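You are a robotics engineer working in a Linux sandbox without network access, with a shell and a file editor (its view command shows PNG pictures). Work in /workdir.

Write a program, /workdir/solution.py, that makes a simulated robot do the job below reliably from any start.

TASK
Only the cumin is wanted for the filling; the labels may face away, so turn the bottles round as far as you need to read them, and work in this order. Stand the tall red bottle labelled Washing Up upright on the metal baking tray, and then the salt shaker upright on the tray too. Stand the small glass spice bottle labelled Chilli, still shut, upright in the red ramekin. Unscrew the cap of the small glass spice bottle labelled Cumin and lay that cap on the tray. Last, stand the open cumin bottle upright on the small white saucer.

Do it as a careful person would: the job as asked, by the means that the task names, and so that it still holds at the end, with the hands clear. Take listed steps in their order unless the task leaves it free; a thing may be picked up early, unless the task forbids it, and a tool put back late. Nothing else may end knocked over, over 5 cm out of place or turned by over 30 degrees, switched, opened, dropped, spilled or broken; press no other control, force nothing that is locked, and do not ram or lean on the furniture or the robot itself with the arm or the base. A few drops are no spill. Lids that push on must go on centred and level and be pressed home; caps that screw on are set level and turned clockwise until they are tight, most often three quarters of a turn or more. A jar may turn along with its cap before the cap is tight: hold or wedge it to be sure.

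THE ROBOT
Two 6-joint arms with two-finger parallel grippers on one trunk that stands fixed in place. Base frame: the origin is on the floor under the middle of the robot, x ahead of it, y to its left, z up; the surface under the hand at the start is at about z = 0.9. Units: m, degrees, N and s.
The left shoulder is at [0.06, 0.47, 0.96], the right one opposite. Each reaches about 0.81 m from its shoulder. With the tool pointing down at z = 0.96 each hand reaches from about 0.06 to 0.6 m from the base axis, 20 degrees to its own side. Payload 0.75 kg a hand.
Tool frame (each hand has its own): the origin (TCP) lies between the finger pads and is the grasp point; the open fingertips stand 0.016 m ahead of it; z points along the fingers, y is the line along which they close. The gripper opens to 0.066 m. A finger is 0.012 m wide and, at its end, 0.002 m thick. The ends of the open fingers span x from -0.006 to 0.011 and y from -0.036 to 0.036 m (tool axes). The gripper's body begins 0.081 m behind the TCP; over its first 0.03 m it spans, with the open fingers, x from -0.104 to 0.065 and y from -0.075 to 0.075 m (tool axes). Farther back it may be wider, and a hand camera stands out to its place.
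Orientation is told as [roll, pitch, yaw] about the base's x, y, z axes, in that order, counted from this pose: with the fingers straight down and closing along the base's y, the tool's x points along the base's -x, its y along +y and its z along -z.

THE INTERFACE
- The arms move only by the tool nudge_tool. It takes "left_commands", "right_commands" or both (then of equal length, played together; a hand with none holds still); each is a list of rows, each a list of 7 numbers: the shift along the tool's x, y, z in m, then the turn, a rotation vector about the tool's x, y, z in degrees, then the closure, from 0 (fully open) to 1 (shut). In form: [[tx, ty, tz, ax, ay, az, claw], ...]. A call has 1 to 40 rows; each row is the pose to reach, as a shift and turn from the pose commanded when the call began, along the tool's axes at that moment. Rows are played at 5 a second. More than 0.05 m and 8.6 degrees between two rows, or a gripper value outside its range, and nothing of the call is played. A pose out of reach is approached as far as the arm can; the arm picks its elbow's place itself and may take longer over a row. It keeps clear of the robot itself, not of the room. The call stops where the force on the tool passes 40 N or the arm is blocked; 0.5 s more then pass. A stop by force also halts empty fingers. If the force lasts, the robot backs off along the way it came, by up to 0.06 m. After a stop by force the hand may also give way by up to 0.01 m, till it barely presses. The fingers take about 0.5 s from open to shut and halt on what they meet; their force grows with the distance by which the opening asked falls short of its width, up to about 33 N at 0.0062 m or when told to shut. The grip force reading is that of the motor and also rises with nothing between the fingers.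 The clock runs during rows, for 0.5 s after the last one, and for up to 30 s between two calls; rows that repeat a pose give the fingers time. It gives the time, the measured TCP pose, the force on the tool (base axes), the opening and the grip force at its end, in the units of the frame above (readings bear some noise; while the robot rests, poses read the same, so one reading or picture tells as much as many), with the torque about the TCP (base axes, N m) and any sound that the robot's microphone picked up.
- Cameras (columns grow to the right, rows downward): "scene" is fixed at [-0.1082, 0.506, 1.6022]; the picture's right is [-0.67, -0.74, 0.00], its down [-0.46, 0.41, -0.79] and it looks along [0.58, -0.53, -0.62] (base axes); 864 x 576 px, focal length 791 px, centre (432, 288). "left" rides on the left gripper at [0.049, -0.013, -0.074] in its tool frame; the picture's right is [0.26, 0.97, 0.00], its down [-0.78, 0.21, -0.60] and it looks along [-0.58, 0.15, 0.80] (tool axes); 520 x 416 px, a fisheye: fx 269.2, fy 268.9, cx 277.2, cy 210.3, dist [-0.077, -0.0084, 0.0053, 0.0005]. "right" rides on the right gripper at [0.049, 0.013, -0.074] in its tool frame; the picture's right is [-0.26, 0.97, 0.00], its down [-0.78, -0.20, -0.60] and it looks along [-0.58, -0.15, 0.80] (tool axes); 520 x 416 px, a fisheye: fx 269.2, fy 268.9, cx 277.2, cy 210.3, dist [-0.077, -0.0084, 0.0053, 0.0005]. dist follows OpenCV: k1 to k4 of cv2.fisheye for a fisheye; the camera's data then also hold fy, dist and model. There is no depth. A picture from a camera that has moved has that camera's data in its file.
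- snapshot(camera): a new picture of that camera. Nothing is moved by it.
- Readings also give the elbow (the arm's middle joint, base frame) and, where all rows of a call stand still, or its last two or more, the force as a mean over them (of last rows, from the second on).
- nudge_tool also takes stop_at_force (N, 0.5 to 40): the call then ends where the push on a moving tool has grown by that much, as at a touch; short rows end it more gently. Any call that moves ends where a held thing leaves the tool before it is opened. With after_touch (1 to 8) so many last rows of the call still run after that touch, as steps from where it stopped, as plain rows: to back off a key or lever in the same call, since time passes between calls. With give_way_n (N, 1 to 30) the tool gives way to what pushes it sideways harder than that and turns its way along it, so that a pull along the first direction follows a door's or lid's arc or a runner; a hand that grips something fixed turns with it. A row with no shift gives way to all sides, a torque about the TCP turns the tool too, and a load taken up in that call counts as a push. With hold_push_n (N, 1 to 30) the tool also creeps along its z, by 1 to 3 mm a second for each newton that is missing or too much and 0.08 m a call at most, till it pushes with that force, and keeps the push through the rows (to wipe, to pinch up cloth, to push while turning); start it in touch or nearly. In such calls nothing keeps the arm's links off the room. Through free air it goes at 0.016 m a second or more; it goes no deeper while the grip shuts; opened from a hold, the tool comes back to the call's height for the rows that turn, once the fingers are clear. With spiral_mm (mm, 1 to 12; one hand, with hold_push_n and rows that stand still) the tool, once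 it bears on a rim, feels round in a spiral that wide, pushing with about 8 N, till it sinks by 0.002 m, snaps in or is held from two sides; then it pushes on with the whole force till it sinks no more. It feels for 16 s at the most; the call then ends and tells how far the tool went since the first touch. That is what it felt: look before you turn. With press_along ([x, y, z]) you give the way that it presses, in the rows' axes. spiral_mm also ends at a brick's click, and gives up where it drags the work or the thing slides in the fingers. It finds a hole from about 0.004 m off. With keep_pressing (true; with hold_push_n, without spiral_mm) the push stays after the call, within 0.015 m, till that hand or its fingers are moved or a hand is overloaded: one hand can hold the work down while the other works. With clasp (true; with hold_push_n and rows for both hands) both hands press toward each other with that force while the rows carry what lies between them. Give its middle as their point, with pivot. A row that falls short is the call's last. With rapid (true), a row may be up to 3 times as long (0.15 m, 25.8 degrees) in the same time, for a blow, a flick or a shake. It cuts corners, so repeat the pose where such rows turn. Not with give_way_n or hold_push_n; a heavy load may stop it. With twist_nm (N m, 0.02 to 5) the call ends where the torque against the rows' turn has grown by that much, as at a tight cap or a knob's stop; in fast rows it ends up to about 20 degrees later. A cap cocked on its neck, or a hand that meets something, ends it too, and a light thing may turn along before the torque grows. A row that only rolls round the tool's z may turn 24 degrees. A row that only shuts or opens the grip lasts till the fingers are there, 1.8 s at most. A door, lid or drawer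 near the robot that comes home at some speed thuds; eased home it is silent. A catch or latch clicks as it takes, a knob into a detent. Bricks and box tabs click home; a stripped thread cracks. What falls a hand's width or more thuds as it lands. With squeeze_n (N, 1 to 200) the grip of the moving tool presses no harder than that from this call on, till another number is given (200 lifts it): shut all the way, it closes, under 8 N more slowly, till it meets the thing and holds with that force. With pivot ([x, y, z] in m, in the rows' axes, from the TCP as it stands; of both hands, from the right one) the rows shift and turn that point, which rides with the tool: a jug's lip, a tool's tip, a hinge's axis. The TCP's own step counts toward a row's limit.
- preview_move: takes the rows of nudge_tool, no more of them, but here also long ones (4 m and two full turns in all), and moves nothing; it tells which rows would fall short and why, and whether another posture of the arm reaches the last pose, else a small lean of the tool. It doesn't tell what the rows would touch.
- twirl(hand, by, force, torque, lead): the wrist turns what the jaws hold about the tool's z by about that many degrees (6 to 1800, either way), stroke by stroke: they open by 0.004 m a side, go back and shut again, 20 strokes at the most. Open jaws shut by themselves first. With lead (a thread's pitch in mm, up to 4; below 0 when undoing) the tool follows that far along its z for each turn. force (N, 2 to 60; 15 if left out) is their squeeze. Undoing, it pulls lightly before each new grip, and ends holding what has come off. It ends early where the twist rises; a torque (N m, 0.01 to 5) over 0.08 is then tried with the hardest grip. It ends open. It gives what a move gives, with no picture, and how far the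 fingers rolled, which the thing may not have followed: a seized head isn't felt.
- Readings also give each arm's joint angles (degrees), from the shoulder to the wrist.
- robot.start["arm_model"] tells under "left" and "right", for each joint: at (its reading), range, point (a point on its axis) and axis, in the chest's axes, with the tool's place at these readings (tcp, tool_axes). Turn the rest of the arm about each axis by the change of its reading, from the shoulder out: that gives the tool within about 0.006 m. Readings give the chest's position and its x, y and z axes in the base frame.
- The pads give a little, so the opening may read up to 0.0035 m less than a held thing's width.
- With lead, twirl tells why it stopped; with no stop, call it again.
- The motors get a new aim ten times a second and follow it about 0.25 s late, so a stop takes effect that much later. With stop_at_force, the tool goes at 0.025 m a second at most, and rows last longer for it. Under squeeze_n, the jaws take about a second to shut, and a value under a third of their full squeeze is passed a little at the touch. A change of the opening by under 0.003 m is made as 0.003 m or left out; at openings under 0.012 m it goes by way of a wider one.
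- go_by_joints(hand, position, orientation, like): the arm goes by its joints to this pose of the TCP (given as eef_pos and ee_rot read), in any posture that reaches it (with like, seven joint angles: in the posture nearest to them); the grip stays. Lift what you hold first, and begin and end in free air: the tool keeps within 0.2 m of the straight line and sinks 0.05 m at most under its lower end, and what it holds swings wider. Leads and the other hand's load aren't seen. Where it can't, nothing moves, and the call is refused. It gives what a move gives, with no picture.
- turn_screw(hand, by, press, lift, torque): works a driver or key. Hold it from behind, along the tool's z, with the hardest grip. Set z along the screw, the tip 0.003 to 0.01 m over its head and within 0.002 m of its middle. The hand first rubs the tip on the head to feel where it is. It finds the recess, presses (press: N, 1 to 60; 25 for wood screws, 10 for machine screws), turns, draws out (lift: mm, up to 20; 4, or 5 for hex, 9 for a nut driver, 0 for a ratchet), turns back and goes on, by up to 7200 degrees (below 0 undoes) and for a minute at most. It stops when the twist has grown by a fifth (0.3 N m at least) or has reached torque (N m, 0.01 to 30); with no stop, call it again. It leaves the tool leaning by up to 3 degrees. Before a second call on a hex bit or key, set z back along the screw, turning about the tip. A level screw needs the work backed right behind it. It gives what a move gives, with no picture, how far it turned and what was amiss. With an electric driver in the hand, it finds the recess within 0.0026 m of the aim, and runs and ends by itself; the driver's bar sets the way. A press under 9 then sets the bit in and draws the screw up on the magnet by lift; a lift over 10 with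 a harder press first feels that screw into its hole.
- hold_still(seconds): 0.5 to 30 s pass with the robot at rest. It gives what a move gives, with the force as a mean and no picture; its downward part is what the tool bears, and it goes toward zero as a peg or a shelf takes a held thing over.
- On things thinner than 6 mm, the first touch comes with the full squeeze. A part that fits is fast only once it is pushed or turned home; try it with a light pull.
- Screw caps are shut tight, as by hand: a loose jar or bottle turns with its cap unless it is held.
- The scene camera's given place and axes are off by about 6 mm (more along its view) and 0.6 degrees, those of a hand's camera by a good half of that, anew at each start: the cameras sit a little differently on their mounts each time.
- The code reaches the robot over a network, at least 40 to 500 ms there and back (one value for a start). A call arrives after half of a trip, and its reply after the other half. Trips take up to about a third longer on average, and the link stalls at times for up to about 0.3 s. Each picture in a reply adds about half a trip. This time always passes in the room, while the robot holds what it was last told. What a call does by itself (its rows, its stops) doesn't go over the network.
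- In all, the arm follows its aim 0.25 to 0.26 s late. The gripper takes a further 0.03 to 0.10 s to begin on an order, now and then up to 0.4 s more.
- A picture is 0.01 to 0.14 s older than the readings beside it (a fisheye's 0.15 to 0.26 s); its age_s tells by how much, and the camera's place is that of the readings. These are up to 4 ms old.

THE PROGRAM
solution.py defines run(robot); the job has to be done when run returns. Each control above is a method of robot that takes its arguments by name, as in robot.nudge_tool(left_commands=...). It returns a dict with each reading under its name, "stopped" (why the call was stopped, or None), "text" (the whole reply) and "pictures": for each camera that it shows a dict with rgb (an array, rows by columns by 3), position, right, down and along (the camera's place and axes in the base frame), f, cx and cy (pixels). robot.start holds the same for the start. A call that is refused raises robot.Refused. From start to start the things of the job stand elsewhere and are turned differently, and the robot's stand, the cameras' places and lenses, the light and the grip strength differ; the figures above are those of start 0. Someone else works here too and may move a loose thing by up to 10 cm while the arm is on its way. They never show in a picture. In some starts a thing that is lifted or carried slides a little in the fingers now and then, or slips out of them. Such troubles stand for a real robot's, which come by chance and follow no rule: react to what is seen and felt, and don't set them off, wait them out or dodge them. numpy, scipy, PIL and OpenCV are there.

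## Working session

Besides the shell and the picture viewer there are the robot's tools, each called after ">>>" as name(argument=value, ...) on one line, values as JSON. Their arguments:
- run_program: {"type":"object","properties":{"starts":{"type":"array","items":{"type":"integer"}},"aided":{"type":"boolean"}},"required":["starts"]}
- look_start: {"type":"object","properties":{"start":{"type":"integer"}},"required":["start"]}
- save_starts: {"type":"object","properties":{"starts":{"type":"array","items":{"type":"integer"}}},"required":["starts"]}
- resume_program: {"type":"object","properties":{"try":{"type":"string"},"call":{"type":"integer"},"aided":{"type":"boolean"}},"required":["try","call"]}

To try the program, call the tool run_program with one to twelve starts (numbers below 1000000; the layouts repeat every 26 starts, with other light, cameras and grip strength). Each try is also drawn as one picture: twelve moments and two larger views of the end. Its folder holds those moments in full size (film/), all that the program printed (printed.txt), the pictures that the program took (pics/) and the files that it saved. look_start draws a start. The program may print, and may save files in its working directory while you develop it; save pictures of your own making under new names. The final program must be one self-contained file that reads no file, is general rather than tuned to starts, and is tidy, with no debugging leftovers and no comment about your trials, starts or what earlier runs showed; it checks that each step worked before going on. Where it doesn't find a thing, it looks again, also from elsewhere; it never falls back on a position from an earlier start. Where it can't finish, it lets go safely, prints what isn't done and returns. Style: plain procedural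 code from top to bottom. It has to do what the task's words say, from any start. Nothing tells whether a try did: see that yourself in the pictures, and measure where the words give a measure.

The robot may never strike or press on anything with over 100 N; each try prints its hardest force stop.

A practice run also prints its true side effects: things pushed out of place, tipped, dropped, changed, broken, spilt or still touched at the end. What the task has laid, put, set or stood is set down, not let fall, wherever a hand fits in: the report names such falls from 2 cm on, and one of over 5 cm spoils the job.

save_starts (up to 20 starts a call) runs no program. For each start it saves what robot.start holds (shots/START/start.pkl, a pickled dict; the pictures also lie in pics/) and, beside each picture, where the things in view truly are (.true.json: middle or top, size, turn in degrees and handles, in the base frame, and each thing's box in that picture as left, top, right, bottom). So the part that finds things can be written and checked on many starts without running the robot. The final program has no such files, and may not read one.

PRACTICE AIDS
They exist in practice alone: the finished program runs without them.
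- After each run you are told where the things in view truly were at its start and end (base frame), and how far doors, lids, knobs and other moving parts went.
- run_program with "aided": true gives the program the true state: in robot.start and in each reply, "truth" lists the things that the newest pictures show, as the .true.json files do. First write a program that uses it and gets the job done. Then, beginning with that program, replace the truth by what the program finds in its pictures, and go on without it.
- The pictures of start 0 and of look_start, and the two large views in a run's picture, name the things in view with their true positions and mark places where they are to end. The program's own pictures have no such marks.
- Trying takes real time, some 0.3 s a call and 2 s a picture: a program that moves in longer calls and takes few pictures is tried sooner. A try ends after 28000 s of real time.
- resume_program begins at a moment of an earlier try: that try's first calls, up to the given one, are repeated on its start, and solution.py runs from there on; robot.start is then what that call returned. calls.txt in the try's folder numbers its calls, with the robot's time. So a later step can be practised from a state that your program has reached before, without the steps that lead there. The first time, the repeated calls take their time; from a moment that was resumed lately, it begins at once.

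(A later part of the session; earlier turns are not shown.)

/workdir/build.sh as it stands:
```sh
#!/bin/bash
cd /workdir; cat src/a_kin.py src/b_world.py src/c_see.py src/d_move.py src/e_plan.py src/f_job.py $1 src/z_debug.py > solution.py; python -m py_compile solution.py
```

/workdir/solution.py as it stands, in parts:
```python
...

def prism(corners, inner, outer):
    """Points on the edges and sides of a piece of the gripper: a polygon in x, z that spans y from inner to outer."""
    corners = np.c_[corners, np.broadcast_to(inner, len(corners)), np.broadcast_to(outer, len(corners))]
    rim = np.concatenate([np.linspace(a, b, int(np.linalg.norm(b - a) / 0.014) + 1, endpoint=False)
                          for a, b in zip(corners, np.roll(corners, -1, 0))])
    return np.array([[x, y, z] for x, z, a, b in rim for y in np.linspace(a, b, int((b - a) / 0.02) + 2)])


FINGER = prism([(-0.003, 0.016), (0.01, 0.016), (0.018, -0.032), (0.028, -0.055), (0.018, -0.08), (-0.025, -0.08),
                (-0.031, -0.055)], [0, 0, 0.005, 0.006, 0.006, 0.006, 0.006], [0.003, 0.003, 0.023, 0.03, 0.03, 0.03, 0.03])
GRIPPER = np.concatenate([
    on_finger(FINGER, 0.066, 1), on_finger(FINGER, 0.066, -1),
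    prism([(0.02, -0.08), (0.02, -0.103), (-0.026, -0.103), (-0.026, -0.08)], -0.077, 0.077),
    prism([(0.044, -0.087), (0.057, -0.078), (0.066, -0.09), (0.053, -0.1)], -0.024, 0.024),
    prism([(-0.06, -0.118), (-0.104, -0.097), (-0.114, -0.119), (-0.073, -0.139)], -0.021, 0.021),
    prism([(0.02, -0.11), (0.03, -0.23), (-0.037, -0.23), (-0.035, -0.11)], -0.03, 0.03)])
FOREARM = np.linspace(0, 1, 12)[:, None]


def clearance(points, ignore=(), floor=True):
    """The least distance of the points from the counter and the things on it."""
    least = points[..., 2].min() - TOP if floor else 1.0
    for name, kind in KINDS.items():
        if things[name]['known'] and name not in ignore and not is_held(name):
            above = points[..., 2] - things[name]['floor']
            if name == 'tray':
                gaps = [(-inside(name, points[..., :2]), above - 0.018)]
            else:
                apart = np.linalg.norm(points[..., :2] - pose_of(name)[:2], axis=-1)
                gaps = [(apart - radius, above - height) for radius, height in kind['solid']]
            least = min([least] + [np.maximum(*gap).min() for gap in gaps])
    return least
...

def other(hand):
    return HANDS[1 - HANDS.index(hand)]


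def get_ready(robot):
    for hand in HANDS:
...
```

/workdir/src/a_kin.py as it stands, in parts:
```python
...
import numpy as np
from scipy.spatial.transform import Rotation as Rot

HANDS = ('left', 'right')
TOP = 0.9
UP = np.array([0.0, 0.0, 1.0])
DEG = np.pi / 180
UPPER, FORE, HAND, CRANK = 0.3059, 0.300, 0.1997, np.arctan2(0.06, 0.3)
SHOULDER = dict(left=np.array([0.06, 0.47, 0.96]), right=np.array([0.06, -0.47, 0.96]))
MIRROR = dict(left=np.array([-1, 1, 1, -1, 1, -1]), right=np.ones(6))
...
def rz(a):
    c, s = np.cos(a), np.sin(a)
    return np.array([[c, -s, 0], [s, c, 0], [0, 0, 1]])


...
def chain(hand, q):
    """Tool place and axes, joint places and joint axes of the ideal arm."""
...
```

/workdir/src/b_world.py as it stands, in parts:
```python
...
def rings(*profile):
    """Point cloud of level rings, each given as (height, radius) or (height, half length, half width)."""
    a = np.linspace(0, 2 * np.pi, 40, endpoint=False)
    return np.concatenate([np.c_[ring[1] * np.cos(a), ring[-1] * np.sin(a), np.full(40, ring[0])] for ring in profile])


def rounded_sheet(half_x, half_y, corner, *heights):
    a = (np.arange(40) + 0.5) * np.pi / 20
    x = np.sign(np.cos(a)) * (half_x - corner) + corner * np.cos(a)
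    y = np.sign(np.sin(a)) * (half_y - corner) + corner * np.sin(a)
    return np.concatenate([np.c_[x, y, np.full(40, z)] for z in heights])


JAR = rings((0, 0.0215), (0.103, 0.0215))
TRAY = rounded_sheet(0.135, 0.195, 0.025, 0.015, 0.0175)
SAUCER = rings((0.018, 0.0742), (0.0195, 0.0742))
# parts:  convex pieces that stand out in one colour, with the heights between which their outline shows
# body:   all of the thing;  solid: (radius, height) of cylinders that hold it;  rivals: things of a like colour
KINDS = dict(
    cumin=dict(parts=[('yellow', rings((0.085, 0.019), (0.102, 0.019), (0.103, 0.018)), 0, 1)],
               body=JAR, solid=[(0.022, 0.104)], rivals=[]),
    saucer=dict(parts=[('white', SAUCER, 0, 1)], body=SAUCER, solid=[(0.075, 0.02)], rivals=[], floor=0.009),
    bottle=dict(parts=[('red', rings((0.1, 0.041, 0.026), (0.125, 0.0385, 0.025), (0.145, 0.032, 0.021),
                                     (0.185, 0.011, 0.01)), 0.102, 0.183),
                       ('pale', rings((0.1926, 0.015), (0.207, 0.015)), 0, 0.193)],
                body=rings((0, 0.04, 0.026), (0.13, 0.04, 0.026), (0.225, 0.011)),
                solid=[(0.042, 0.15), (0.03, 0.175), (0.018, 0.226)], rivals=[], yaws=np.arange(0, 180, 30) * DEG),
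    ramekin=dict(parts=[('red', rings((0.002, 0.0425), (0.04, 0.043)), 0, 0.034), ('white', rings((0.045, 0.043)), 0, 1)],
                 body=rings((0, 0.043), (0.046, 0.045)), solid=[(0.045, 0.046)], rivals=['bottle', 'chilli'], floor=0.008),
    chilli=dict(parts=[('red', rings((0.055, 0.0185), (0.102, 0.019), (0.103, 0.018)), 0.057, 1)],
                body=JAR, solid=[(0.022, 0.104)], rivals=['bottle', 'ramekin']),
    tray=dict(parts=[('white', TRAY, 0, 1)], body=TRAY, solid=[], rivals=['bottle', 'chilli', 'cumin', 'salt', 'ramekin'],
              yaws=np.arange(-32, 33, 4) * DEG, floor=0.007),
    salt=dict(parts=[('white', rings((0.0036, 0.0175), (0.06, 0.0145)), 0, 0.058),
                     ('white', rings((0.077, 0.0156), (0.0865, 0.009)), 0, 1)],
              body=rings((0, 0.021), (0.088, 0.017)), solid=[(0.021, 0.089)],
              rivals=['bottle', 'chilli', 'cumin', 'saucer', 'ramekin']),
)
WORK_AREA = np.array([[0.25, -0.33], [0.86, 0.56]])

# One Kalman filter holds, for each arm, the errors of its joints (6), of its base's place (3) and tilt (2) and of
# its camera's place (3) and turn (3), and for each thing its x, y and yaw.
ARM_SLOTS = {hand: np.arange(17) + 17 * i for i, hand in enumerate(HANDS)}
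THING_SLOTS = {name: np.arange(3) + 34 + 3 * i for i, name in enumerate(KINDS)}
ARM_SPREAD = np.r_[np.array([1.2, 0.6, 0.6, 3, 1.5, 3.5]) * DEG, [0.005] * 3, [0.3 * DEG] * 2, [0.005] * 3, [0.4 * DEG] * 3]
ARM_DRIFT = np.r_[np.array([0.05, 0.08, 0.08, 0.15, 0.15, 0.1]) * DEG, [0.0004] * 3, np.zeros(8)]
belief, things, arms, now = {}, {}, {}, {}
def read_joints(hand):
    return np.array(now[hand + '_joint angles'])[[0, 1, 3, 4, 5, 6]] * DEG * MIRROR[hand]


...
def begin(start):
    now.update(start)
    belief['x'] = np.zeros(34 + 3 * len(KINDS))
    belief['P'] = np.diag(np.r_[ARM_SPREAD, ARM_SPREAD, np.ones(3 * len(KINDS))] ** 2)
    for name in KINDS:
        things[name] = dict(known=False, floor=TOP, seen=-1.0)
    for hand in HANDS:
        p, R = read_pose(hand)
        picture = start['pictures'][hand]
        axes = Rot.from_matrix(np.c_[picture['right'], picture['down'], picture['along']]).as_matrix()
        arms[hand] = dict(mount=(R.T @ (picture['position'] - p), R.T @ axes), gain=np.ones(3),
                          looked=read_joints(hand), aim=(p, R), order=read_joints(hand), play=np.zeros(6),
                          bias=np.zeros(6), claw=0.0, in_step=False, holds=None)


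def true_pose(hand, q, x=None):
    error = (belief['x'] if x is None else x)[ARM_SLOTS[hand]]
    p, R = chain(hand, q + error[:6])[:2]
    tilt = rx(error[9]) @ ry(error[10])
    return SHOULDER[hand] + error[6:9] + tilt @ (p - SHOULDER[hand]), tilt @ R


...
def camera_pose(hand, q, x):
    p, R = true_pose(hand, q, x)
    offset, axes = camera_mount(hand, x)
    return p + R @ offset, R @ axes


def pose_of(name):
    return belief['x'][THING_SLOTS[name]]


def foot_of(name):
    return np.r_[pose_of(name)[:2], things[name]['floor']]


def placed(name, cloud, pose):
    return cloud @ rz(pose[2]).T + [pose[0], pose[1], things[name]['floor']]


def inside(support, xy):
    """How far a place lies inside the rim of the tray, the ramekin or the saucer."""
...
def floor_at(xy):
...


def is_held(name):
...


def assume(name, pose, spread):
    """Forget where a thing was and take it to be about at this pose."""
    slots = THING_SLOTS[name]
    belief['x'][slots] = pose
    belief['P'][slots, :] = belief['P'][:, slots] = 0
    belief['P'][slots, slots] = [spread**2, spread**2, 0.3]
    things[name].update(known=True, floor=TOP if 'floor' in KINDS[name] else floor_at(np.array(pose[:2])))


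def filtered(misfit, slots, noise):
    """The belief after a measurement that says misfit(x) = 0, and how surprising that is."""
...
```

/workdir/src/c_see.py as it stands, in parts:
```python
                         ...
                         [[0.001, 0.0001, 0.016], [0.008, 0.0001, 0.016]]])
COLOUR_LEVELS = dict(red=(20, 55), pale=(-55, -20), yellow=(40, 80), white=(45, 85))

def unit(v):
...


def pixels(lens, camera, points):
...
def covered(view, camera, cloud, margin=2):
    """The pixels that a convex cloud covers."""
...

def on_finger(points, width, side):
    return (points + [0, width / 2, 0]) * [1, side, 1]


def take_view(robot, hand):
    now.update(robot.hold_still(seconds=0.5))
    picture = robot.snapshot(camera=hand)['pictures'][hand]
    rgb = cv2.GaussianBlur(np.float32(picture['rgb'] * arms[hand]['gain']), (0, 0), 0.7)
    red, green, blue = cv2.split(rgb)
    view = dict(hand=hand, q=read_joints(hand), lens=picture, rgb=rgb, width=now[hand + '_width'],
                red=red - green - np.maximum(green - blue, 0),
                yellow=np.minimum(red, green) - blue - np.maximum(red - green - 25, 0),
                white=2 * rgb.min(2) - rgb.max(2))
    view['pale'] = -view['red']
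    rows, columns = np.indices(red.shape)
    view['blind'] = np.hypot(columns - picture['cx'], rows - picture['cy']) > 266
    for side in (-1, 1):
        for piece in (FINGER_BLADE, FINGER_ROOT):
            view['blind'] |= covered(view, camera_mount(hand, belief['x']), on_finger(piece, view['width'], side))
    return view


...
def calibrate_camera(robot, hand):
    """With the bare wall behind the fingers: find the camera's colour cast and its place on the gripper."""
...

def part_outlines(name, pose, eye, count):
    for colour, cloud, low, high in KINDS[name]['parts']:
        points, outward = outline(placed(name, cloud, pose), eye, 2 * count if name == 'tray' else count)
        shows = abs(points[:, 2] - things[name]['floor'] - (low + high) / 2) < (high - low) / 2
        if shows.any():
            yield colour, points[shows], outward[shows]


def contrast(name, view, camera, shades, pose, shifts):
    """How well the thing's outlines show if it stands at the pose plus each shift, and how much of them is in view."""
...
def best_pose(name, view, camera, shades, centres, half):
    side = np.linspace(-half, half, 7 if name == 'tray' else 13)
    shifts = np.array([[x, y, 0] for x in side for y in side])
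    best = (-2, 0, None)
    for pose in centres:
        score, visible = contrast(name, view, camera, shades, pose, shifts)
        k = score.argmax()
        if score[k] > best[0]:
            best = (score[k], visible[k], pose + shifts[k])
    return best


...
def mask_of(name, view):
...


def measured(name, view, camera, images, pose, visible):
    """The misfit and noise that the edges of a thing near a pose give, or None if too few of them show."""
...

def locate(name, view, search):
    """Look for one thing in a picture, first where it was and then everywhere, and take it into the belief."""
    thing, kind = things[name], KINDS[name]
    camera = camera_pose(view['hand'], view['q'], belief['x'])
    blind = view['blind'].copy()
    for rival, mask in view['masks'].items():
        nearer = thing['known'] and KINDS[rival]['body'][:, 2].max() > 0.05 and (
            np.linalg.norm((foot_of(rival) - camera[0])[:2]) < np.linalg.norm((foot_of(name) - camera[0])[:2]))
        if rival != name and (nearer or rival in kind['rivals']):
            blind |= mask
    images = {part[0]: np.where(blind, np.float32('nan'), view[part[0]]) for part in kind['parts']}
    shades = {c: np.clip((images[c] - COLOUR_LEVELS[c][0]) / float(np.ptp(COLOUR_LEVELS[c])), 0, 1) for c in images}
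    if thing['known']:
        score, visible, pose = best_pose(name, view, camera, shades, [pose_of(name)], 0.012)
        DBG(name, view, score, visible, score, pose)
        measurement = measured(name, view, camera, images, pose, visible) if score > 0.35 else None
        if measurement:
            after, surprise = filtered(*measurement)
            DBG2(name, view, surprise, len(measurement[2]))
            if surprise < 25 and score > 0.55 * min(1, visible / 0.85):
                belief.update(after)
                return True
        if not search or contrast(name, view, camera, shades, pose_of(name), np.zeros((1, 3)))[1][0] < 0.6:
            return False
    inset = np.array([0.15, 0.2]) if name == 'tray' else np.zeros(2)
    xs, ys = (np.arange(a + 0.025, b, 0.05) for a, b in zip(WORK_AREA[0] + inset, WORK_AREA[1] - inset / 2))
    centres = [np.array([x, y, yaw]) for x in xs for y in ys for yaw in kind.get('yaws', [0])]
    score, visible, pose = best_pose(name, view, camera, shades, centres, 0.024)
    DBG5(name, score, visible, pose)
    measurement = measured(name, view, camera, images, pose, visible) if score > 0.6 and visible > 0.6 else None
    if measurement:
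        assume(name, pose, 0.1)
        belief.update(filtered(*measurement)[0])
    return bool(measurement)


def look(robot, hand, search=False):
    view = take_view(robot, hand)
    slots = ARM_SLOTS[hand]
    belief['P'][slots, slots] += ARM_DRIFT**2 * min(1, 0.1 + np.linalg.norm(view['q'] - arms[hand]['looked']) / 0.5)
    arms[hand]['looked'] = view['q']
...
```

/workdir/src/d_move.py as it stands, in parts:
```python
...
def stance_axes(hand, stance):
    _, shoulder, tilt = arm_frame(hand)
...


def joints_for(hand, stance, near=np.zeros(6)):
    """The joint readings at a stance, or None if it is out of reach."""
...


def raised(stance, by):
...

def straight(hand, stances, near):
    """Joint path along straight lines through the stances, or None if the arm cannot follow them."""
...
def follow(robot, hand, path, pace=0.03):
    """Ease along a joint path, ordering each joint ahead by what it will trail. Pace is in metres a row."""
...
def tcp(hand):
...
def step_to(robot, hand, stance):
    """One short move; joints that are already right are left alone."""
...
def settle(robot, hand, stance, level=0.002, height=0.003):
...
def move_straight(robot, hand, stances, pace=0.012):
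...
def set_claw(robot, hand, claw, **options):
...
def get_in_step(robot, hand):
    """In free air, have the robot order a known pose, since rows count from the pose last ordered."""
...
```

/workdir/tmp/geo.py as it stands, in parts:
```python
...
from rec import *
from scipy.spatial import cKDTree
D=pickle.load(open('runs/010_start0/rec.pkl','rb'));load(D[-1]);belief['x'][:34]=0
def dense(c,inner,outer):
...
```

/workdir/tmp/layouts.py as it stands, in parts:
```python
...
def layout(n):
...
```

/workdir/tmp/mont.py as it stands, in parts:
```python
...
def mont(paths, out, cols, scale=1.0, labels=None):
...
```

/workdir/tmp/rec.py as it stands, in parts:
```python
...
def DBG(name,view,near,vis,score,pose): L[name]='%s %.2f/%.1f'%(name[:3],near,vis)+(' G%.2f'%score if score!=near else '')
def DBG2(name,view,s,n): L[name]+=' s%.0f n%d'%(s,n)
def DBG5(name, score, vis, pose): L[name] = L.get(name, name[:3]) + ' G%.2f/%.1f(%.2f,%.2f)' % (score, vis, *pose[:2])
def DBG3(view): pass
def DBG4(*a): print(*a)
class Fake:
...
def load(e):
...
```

>>> resume_program(try="runs/010_start0", call=169)

```text
start 0: the program ran to its end; ended at 492 s after 58 calls; force stops 0; side effects: spice jar is still touched; spice jar/cap is still touched; picture: runs/011_start0/film.png
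truly, at the start (base frame, m): washing-up liquid middle [0.36, 0.327, 1.012], turned 112.0 degrees; baking tray middle [0.66, 0.23, 0.909], turned -90.0 degrees; salt shaker middle [0.38, 0.21, 0.944], turned 90.0 degrees; spice jar middle [0.473, 0.101, 0.95], turned 132.0 degrees; ramekin middle [0.58, -0.05, 0.923], turned -90.0 degrees; spice jar middle [0.352, 0.114, 0.95], turned -95.0 degrees; saucer middle [0.43, -0.11, 0.91], turned -90.0 degrees; lid middle [0.352, 0.114, 0.994], turned -95.0 degrees; lid middle [0.473, 0.101, 0.994], turned 132.0 degrees; dough scrap middle [0.602, -0.595, 0.904]; dough round middle [0.624, -0.554, 0.906]; round dough cutter middle [0.652, -0.482, 0.925], turned -83.0 degrees; top left chest drawer middle [0.498, 0.175, 0.78], slid to 0.0 (shut 0.0, open 0.475); dough round middle [0.634, -0.614, 0.905]
truly, at the end (base frame, m): washing-up liquid middle [0.683, 0.222, 1.016], turned 130.0 degrees; baking tray middle [0.66, 0.23, 0.909], turned -90.0 degrees; salt shaker middle [0.577, 0.151, 0.948], turned 76.0 degrees; spice jar middle [0.581, -0.049, 0.958], turned 116.0 degrees; ramekin middle [0.58, -0.05, 0.923], turned -90.0 degrees; spice jar middle [0.385, 0.111, 0.95], turned -85.0 degrees; saucer middle [0.43, -0.11, 0.91], turned -90.0 degrees; lid middle [0.386, 0.111, 1.049], turned -131.0 degrees; top left chest drawer middle [0.498, 0.175, 0.78], slid to 0.0 (shut 0.0, open 0.475); lid middle [0.581, -0.049, 1.002], turned 116.0 degrees; second left chest drawer middle [0.498, 0.175, 0.636], slid to 0.0 (shut 0.0, open 0.475)
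truly, parts that move: top left chest drawer slides from 0 (shut) to 475 (open) mm: 0 at the start, 0 to 0 on the way, 0 at the end; cooker oven dial turns from 0 (shut) to 260 (open) degrees: 0 at the start, 0 to 0 on the way, 0 at the end; second left chest drawer slides from 0 (shut) to 475 (open) mm: 0 at the start, 0 to 0 on the way, 0 at the end
```

```bash
cd /workdir; cut -c1-220 runs/011_start0/log.txt; ls runs/011_start0/pics | grep -v json | tr '\n' ' '
```

```text
352 travel left [ 0.3   0.56  1.3  55.    0.    0.  ] 0.226
357 travel right [ 0.388  0.117  1.066 11.     0.     0.   ] 0.039
365 look#0 r cum 0.85/0.6 s2 | bot 0.88/1.0 s4 | tra 0.26/0.4 | sal 0.06/1.0
367 settled right 1 [-1.3  0.1 -0.4]
372 look#1 r cum 0.19/1.0 | tra 0.37/0.3 s2 | sal 0.16/1.0
372 NOT SEEN at bottom cumin
372 settled right 0 [-0.7  0.3 -1.8]
376 held L [ 304.7  549.2 1296.1] q6 -0.4 w 0.0659 T 0.01 Fz 2.4 R [372.  122.5 965.5] [-21.6, -79.7, 85.3] 0.0395 None []
376 travel left [ 0.32   0.19   1.1   90.     0.    72.096] 0.072
389 look#2 l cum 0.95/1.0 s42 | sau 0.59/0.6 s20 | ram 0.51/0.4 s1 | chi 0.14/0.6 | tra 0.44/0.3 s9
391 settled left 1 [ 0.2  0.5 -2.4]
397 settled left 0 [ 0.8 -0.1  2.1]
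398 look#3 l cum 0.89/0.8 s18 | sau 0.12/0.5 | ram 0.37/0.4 s12 | chi 0.08/0.1 | tra 0.37/0.2 s1
399 look#4 r cum 0.16/1.0 | bot 0.07/0.1 | tra 0.37/0.3 s24 | sal 0.16/1.0
399 down L [ 385.7  115.3 1001. ] q6 71.8 w 0.0559 T 0.0 Fz 4.6 R [372.2 122.7 965.4] [-21.6, -79.6, 85.3] 0.0395 None []
403 settled left 0 [ 0.4 -0.2  0.5]
406 shut L [383.5 116.9 999.7] q6 112.0 w 0.038 T -0.01 Fz -0.6 R [373.3 122.3 965.9] [-21.6, -79.9, 85.2] 0.0395 None []
412 turned L [ 384.   113.6 1000.2] q6 32.1 w 0.038 T -0.03 Fz -0.6 R [372.6 122.4 965.8] [-21.5, -80.0, 85.1] 0.0391 None []
414 pulled L [ 381.7  116.  1007.1] q6 32.0 w 0.038 T -0.01 Fz -17.0 R [369.7 124.2 972.6] [-22.5, -80.9, 86.3] 0.0391 None []
415 look#5 r cum 0.05/0.8 | bot 0.26/0.2 | tra 0.37/0.3 s29 | sal 0.06/1.0
420 open L [ 385.9  119.  1002.9] q6 31.9 w 0.051 T -0.03 Fz 3.0 R [372.5 122.4 965.7] [-22.9, -79.9, 86.5] 0.0391 None []
427 settled left 1 [1.  0.1 0.4]
430 shut L [384.2 116.7 999.9] q6 112.2 w 0.0378 T 0.02 Fz -5.2 R [372.7 122.3 966.2] [-23.2, -80.0, 86.8] 0.0391 None []
436 turned L [ 382.5  116.7 1000.5] q6 32.1 w 0.0378 T -0.14 Fz 0.0 R [372.2 122.6 965.8] [-26.5, -79.6, 90.2] 0.0391 None []
438 pulled L [ 382.8  116.4 1002.2] q6 32.0 w 0.0378 T 0.0 Fz -13.5 R [372.1 123.  967.5] [-23.3, -80.3, 87.0] 0.0391 None []
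439 look#6 r cum 0.04/0.9 | bot 0.12/0.1 | tra 0.36/0.3 s4 | sal 0.22/1.0
445 open L [ 383.6  117.4 1003. ] q6 31.9 w 0.0504 T -0.01 Fz -2.1 R [372.7 122.2 965.8] [-23.1, -79.9, 86.7] 0.0391 None []
450 settled left 0 [-0.2 -0.1 -2.8]
453 shut L [383.5 116.2 995.6] q6 111.9 w 0.0376 T -0.06 Fz 8.2 R [372.2 122.4 965.7] [-23.2, -79.9, 86.8] 0.0391 None []
459 turned L [383.  116.3 998.4] q6 32.2 w 0.0374 T -0.08 Fz -6.9 R [372.5 122.6 967.5] [-24.7, -80.2, 88.3] 0.0389 None []
462 pulled L [ 382.5  117.  1008.3] q6 32.0 w 0.0374 T -0.06 Fz -16.3 R [371.9 123.4 977.3] [-26.8, -81.1, 90.5] 0.0391 None []
463 look#7 r cum 0.04/0.8 | bot 0.28/0.2 | tra 0.39/0.3 s15 | sal 0.11/1.0
468 open L [ 384.2  117.3 1003.4] q6 31.8 w 0.0498 T -0.02 Fz -0.7 R [373.4 122.  965.5] [-23.0, -79.8, 86.6] 0.0391 None []
473 settled left 0 [ 0.9  0.4 -0.2]
476 shut L [384.1 116.6 998.4] q6 111.8 w 0.0372 T 0.0 Fz 0.7 R [372.5 122.4 965.7] [-23.2, -79.9, 86.8] 0.0391 None []
483 turned L [ 384.2  117.2 1002.8] q6 32.0 w 0.0372 T -0.03 Fz -2.2 R [372.6 122.3 965.7] [-22.2, -79.9, 85.8] 0.0389 None []
485 pulled L [ 384.4  117.  1012.5] q6 32.0 w 0.0372 T 0.0 Fz -8.3 R [372.7 122.2 965.7] [-22.0, -80.0, 85.5] 0.0389 None []
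486 look#8 r cum 0.05/0.8 | bot 0.07/0.1 | tra 0.37/0.3 s3 | sal 0.23/1.0
489 up L [ 384.2  117.2 1049.6] q6 31.9 w 0.0372 T 0.02 Fz -11.7 R [372.7 122.2 965.7] [-21.9, -80.0, 85.5] 0.0389 None []
490 look#9 l cum 0.15/1.0 | sau 0.74/0.7 s3 | ram 0.00/0.3 | tra 0.48/0.3 s18 | sal 0.06/0.5
491 look#10 r cum 0.00/0.8 | bot 0.07/0.1 | tra 0.37/0.3 s0 | sal 0.20/1.0
491 cpu 1.2514225589999999
207_left.png 211_right.png 216_right.png 221_left.png 227_left.png 229_right.png 230_scene.png 236_right.png 246_right.png 255_right.png 264_right.png 267_left.png 269_right.png 270_scene.png 
```

View /workdir/runs/011_start0/film.png

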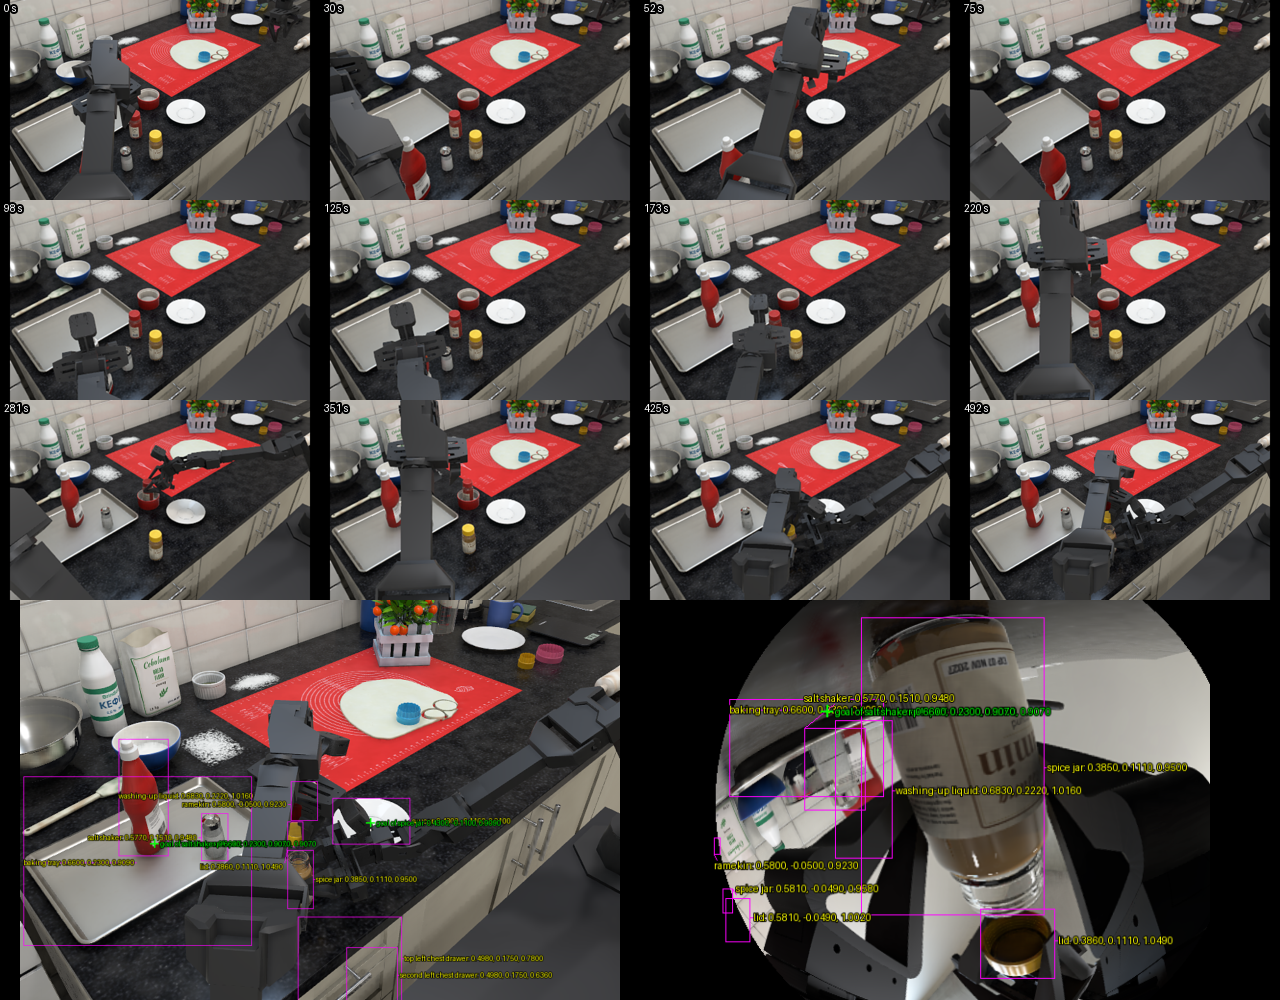

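```bash
cd /workdir && cat > tmp/ch.py <<'E'
import sys; sys.path.insert(0,'/workdir/tmp')
from rec import *
ims=[]
for run,i in(('010_start0',21),('010_start1',21),('010_start3',29)):
    D=pickle.load(open('runs/%s/rec.pkl'%run,'rb'));e=D[i];R=Fake();R.e=e;load(e);v=take_view(R,e['hand'])
    r,g,b=cv2.split(v['rgb']);grey=np.uint8(np.clip(g,0,255))
    warm=np.minimum(r-b,2.5*(g-b))*150/(r+40);odd=abs(g-cv2.medianBlur(grey,61))
    for x in(v['rgb'][...,::-1],np.dstack([warm*5]*3),np.dstack([odd*8]*3)): ims.append(np.uint8(np.clip(x,0,255))[:270,20:500])
mont(ims,'tmp/a.png',3,.95)
E
python tmp/ch.py
```

```text
(no output)
```

View /workdir/tmp/a.png

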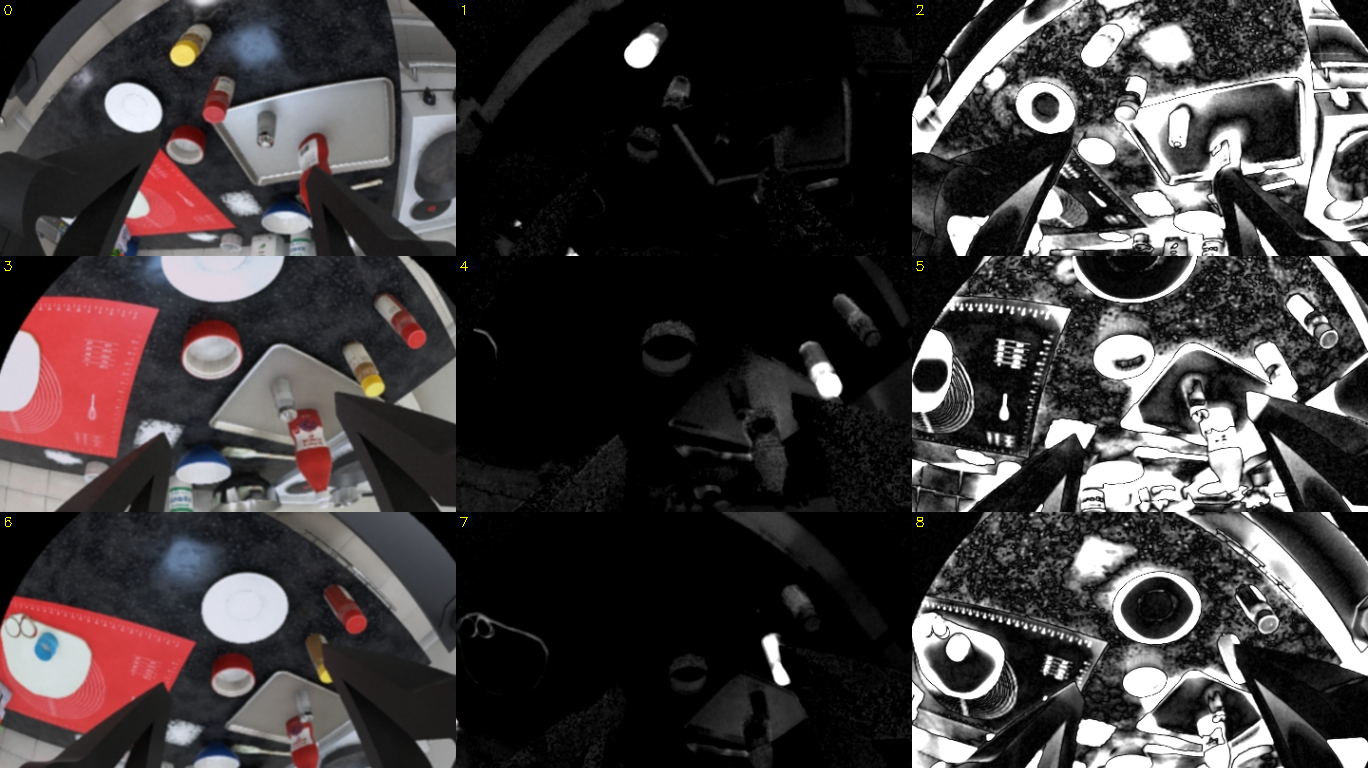

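```bash
cd /workdir && cp -r src src_v1 && python - <<'E'
s=open('src/b_world.py').read()
a=s.index('JAR = rings');b=s.index('WORK_AREA')
s=s[:a]+'''JAR = rings((0, 0.0215), (0.103, 0.0215))
TRAY = rounded_sheet(0.135, 0.195, 0.025, 0.015, 0.0175)
SAUCER = rings((0.018, 0.0742), (0.0195, 0.0742))
CAP = rings((0, 0.019), (0.018, 0.019))
SHAKER = rings((0, 0.0195), (0.077, 0.016), (0.087, 0.008))
# parts:  convex pieces that stand out in one colour, with the heights between which their outline shows
# body:   all of the thing;  solid: (radius, height) of cylinders that hold it;  rivals: things of a like colour
# 'cumin' is the shut bottle; once it is opened, 'cap' and 'jar' take its place.
KINDS = dict(
    cumin=dict(parts=[('yellow', CAP + [0, 0, 0.085], 0, 1)], body=JAR, solid=[(0.022, 0.104)], rivals=[]),
    cap=dict(parts=[('yellow', CAP, -1, 1)], body=CAP, solid=[(0.02, 0.019)], rivals=[]),
    jar=dict(parts=[('warm', rings((0.005, 0.0205), (0.07, 0.0195)), 0, 1)], body=rings((0, 0.0215), (0.1, 0.0215)),
             solid=[(0.022, 0.101)], rivals=['cap', 'chilli']),
    saucer=dict(parts=[('white', SAUCER, 0, 1)], body=SAUCER, solid=[(0.075, 0.02)], rivals=[], floor=0.007),
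    bottle=dict(parts=[('red', rings((0.1, 0.041, 0.026), (0.125, 0.0385, 0.025), (0.145, 0.032, 0.021),
                                     (0.185, 0.012, 0.011)), 0.102, 0.183),
                       ('pale', rings((0.1926, 0.015), (0.207, 0.015)), 0, 0.193)],
                body=rings((0, 0.04, 0.026), (0.13, 0.04, 0.026), (0.225, 0.011)),
                solid=[(0.042, 0.15), (0.03, 0.175), (0.018, 0.226)], rivals=[], yaws=np.arange(0, 180, 30) * DEG),
    ramekin=dict(parts=[('red', rings((0.002, 0.0425), (0.04, 0.043)), 0, 0.034), ('white', rings((0.045, 0.043)), 0, 1)],
                 body=rings((0, 0.043), (0.046, 0.045)), solid=[(0.045, 0.046)], rivals=['bottle', 'chilli'], floor=0.008),
    chilli=dict(parts=[('red', rings((0.055, 0.0185), (0.102, 0.019), (0.103, 0.018)), 0.057, 1)],
                body=JAR, solid=[(0.022, 0.104)], rivals=['bottle', 'ramekin']),
    tray=dict(parts=[('white', TRAY, 0, 1)], body=TRAY, solid=[], rivals=['bottle', 'chilli', 'cumin', 'salt', 'ramekin'],
              yaws=np.arange(-32, 33, 4) * DEG, floor=0.004),
    salt=dict(parts=[('white', rings((0.0036, 0.0175), (0.06, 0.0145)), 0, 0.058),
                     ('white', rings((0.077, 0.0156), (0.0865, 0.009)), 0, 1)],
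              on_tray=[('odd', SHAKER, 0.002, 1)], body=rings((0, 0.021), (0.088, 0.017)), solid=[(0.021, 0.089)],
              rivals=['bottle', 'chilli', 'cumin', 'jar', 'saucer', 'ramekin']),
)
'''+s[b:]
s=s.replace("things[name] = dict(known=False, floor=TOP, seen=-1.0)","things[name] = dict(exists=name not in ('cap', 'jar'), known=False, floor=TOP, seen=-1.0, seen_from=[])")
s=s.replace("things[name].update(known=True, floor=TOP if","things[name].update(exists=True, known=True, seen_from=[], floor=TOP if")
s=s.replace('''def assume(name, pose, spread):''','''def on_counter():
    return [name for name in KINDS if things[name]['known'] and not is_held(name)]


def is_sure(name):
    """Whether a thing was seen in its place from two sides."""
    eyes = np.reshape(things[name]['seen_from'], (-1, 3))
    return len(eyes) > 1 and np.ptp(eyes, axis=0).max() > 0.06


def assume(name, pose, spread):''')
s=s.replace('''def true_pose(hand''','''def other(hand):
    return HANDS[1 - HANDS.index(hand)]


def true_pose(hand''')
s+='''

def prism(corners, inner, outer):
    """Points on the edges and sides of a piece of the gripper: a polygon in x, z that spans y from inner to outer."""
    corners = np.c_[corners, np.broadcast_to(inner, len(corners)), np.broadcast_to(outer, len(corners))]
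    rim = np.concatenate([np.linspace(a, b, int(np.linalg.norm(b - a) / 0.014) + 1, endpoint=False)
                          for a, b in zip(corners, np.roll(corners, -1, 0))])
    return np.array([[x, y, z] for x, z, a, b in rim for y in np.linspace(a, b, int((b - a) / 0.02) + 2)])


def on_finger(points, width, side):
    return (points + [0, width / 2, 0]) * [1, side, 1]


FINGER = prism([(-0.003, 0.016), (0.01, 0.016), (0.018, -0.032), (0.028, -0.055), (0.018, -0.08), (-0.025, -0.08),
                (-0.031, -0.055)], [0, 0, 0.005, 0.006, 0.006, 0.006, 0.006], [0.003, 0.003, 0.023, 0.03, 0.03, 0.03, 0.03])
GRIPPER = np.concatenate([
    on_finger(FINGER, 0.066, 1), on_finger(FINGER, 0.066, -1),
    prism([(0.02, -0.08), (0.02, -0.103), (-0.026, -0.103), (-0.026, -0.08)], -0.077, 0.077),
    prism([(0.044, -0.087), (0.057, -0.078), (0.066, -0.09), (0.053, -0.1)], -0.024, 0.024),
    prism([(-0.06, -0.118), (-0.104, -0.097), (-0.114, -0.119), (-0.073, -0.139)], -0.021, 0.021),
    prism([(0.02, -0.11), (0.03, -0.23), (-0.037, -0.23), (-0.035, -0.11)], -0.03, 0.03)])
FOREARM = rings(*[(z, 0.04) for z in np.linspace(0, FORE, 13)])[::4]


def arm_cloud(hand, q):
    """Points all over the gripper and the forearm."""
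    p, R = true_pose(hand, q)
    _, _, places, axes = chain(hand, q)
    return np.r_[p + GRIPPER @ R.T, places[2] + FOREARM @ np.array([np.cross(axes[2], axes[3]), axes[2], axes[3]])]
'''
open('src/b_world.py','w').write(s)

s=open('src/c_see.py').read()
s=s.replace('''def on_finger(points, width, side):
    return (points + [0, width / 2, 0]) * [1, side, 1]


''','')
s=s.replace("yellow=(40, 80), white=(45, 85))","yellow=(40, 80), white=(45, 85), warm=(40, 90), odd=(30, 90))")
s=s.replace('''                white=2 * rgb.min(2) - rgb.max(2))''','''                white=2 * rgb.min(2) - rgb.max(2),
                warm=np.minimum(750 * np.minimum(red - blue, 2.5 * (green - blue)) / (red + 40), 150),
                odd=np.minimum(5 * abs(green - cv2.medianBlur(np.uint8(np.minimum(green, 255)), 61)), 150))''')
s=s.replace('''def part_outlines(name, pose, eye, count):
    for colour, cloud, low, high in KINDS[name]['parts']:''','''def parts_of(name, pose):
    on_tray = 'on_tray' in KINDS[name] and things['tray']['known'] and inside('tray', pose[:2]) > 0
    return KINDS[name]['on_tray' if on_tray else 'parts']


def part_outlines(name, pose, eye, count):
    for colour, cloud, low, high in parts_of(name, pose):''')
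s=s.replace('''        score, visible = contrast(name, view, camera, shades, pose, shifts)
        k = score.argmax()''','''        score, visible = contrast(name, view, camera, shades, pose, shifts)
        if 'on_tray' in KINDS[name] and things['tray']['known']:
            depth = inside('tray', pose[:2] + shifts[:, :2]) * np.sign(inside('tray', pose[:2]))
            score[depth < 0.012] = -1
        k = score.argmax()''')
a=s.index('def locate(');
s=s[:a]+'''def locate(name, view, search):
    """Look for one thing in a picture, first where it was and then everywhere, and take it into the belief."""
    thing, kind = things[name], KINDS[name]
    camera = camera_pose(view['hand'], view['q'], belief['x'])
    blind = view['blind'].copy()
    for rival, mask in view['masks'].items():
        nearer = thing['known'] and KINDS[rival]['body'][:, 2].max() > 0.05 and (
            np.linalg.norm((foot_of(rival) - camera[0])[:2]) < np.linalg.norm((foot_of(name) - camera[0])[:2]))
        if rival != name and (nearer or rival in kind['rivals']):
            blind |= mask
    images = {part[0]: np.where(blind, np.float32('nan'), view[part[0]]) for part in kind['parts'] + kind.get('on_tray', [])}
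    shades = {c: np.clip((images[c] - COLOUR_LEVELS[c][0]) / float(np.ptp(COLOUR_LEVELS[c])), 0, 1) for c in images}
    if thing['known']:
        score, visible, pose = best_pose(name, view, camera, shades, [pose_of(name)], 0.012)
        DBG(name, view, score, visible, score, pose)
        measurement = score > max(0.35, 0.55 * min(1, visible / 0.85)) and measured(name, view, camera, images, pose, visible)
        if measurement:
            after, surprise = filtered(*measurement)
            DBG2(name, view, surprise, len(measurement[2]))
            if surprise > 25 and score > 0.7 and visible > 0.7:
                belief['P'][THING_SLOTS[name], THING_SLOTS[name]] += [0.006**2, 0.006**2, 0.01]
                after, surprise = filtered(*measurement)
                DBG2(name, view, surprise, len(measurement[2]))
            if surprise < 25:
                belief.update(after)
                return True
        if not search or contrast(name, view, camera, shades, pose_of(name), np.zeros((1, 3)))[1][0] < 0.6:
            return False
        thing['seen_from'] = thing['seen_from'][-1:] if score > 0.35 else []
    inset = np.array([0.15, 0.2]) if name == 'tray' else np.zeros(2)
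    xs, ys = (np.arange(a + 0.025, b, 0.05) for a, b in zip(WORK_AREA[0] + inset, WORK_AREA[1] - inset / 2))
    centres = [np.array([x, y, yaw]) for x in xs for y in ys for yaw in kind.get('yaws', [0])]
    score, visible, pose = best_pose(name, view, camera, shades, centres, 0.024)
    DBG5(name, score, visible, pose)
    measurement = score > 0.62 and visible > 0.6 and measured(name, view, camera, images, pose, visible)
    if measurement:
        assume(name, pose, 0.1)
        belief.update(filtered(*measurement)[0])
    return bool(measurement)


def hidden_by_arms(view):
    """The pixels that the other arm and whatever the hands hold cover."""
    camera = camera_pose(view['hand'], view['q'], belief['x'])
    mask = np.zeros(view['blind'].shape, np.uint8)
    points = arm_cloud(other(view['hand']), read_joints(other(view['hand'])))
    for (u, v), distance in zip(pixels(view['lens'], camera, points), np.linalg.norm(points - camera[0], axis=1)):
        cv2.circle(mask, (int(u), int(v)), int(4 / distance), 1, -1)
    for hand in HANDS:
        if arms[hand]['holds']:
            p, R = true_pose(hand, read_joints(hand))
            mask |= covered(view, camera, p + arms[hand]['holds']['body'] @ R.T, 5)
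    return mask > 0


def look(robot, hand, search=()):
    """Take a picture and locate the things in it; those named in search also away from where they were."""
    view = take_view(robot, hand)
    view['blind'] |= hidden_by_arms(view)
    slots = ARM_SLOTS[hand]
    belief['P'][slots, slots] += ARM_DRIFT**2 * min(1, 0.1 + np.linalg.norm(view['q'] - arms[hand]['looked']) / 0.5)
    arms[hand]['looked'] = view['q']
    view['masks'] = {name: mask_of(name, view) for name in on_counter()}
    seen = []
    for name, thing in things.items():
        if thing['exists'] and not is_held(name) and locate(name, view, name in search):
            thing['seen'] = now['time']
            thing['seen_from'].append(camera_pose(hand, view['q'], belief['x'])[0])
            view['masks'][name] = mask_of(name, view)
            seen.append(name)
    DBG3(view)
    return seen
'''
open('src/c_see.py','w').write(s)
s=open('src/a_kin.py').read()
s=s.replace("from scipy.spatial.transform","from scipy.spatial import cKDTree\nfrom scipy.spatial.transform")
open('src/a_kin.py','w').write(s)
E
cat > src/e_plan.py <<'E'


# ---------------------------------------------------------------- planning

WORK_SPOT = np.array([0.39, 0.12])
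TRAY_SPOTS = dict(bottle=(0.03, 0.02), salt=(-0.07, -0.08), cap=(-0.08, 0.13))
# (pitch, height on the thing, how unwelcome)
BODY_GRIPS = [(30, 0.062, 0), (40, 0.062, 0.2), (22, 0.062, 0.7), (50, 0.065, 1), (65, 0.07, 2)]
GRIPS = dict(bottle=[(30, 0.2, 0), (20, 0.2, 0.3), (10, 0.2, 1), (45, 0.202, 3)],
             salt=[(45, 0.055, 0), (35, 0.055, 0.3), (55, 0.06, 0.5), (25, 0.06, 1.5), (70, 0.068, 2)],
             chilli=BODY_GRIPS + [(35, 0.094, 4), (80, 0.085, 4)], cumin=BODY_GRIPS + [(35, 0.094, 4), (80, 0.085, 4)],
             jar=BODY_GRIPS, cap=[(90, 0.02, 0), (80, 0.021, 0.5), (70, 0.022, 1.5), (60, 0.023, 3)])
STROKE = 40


def clearance(points, ignore=()):
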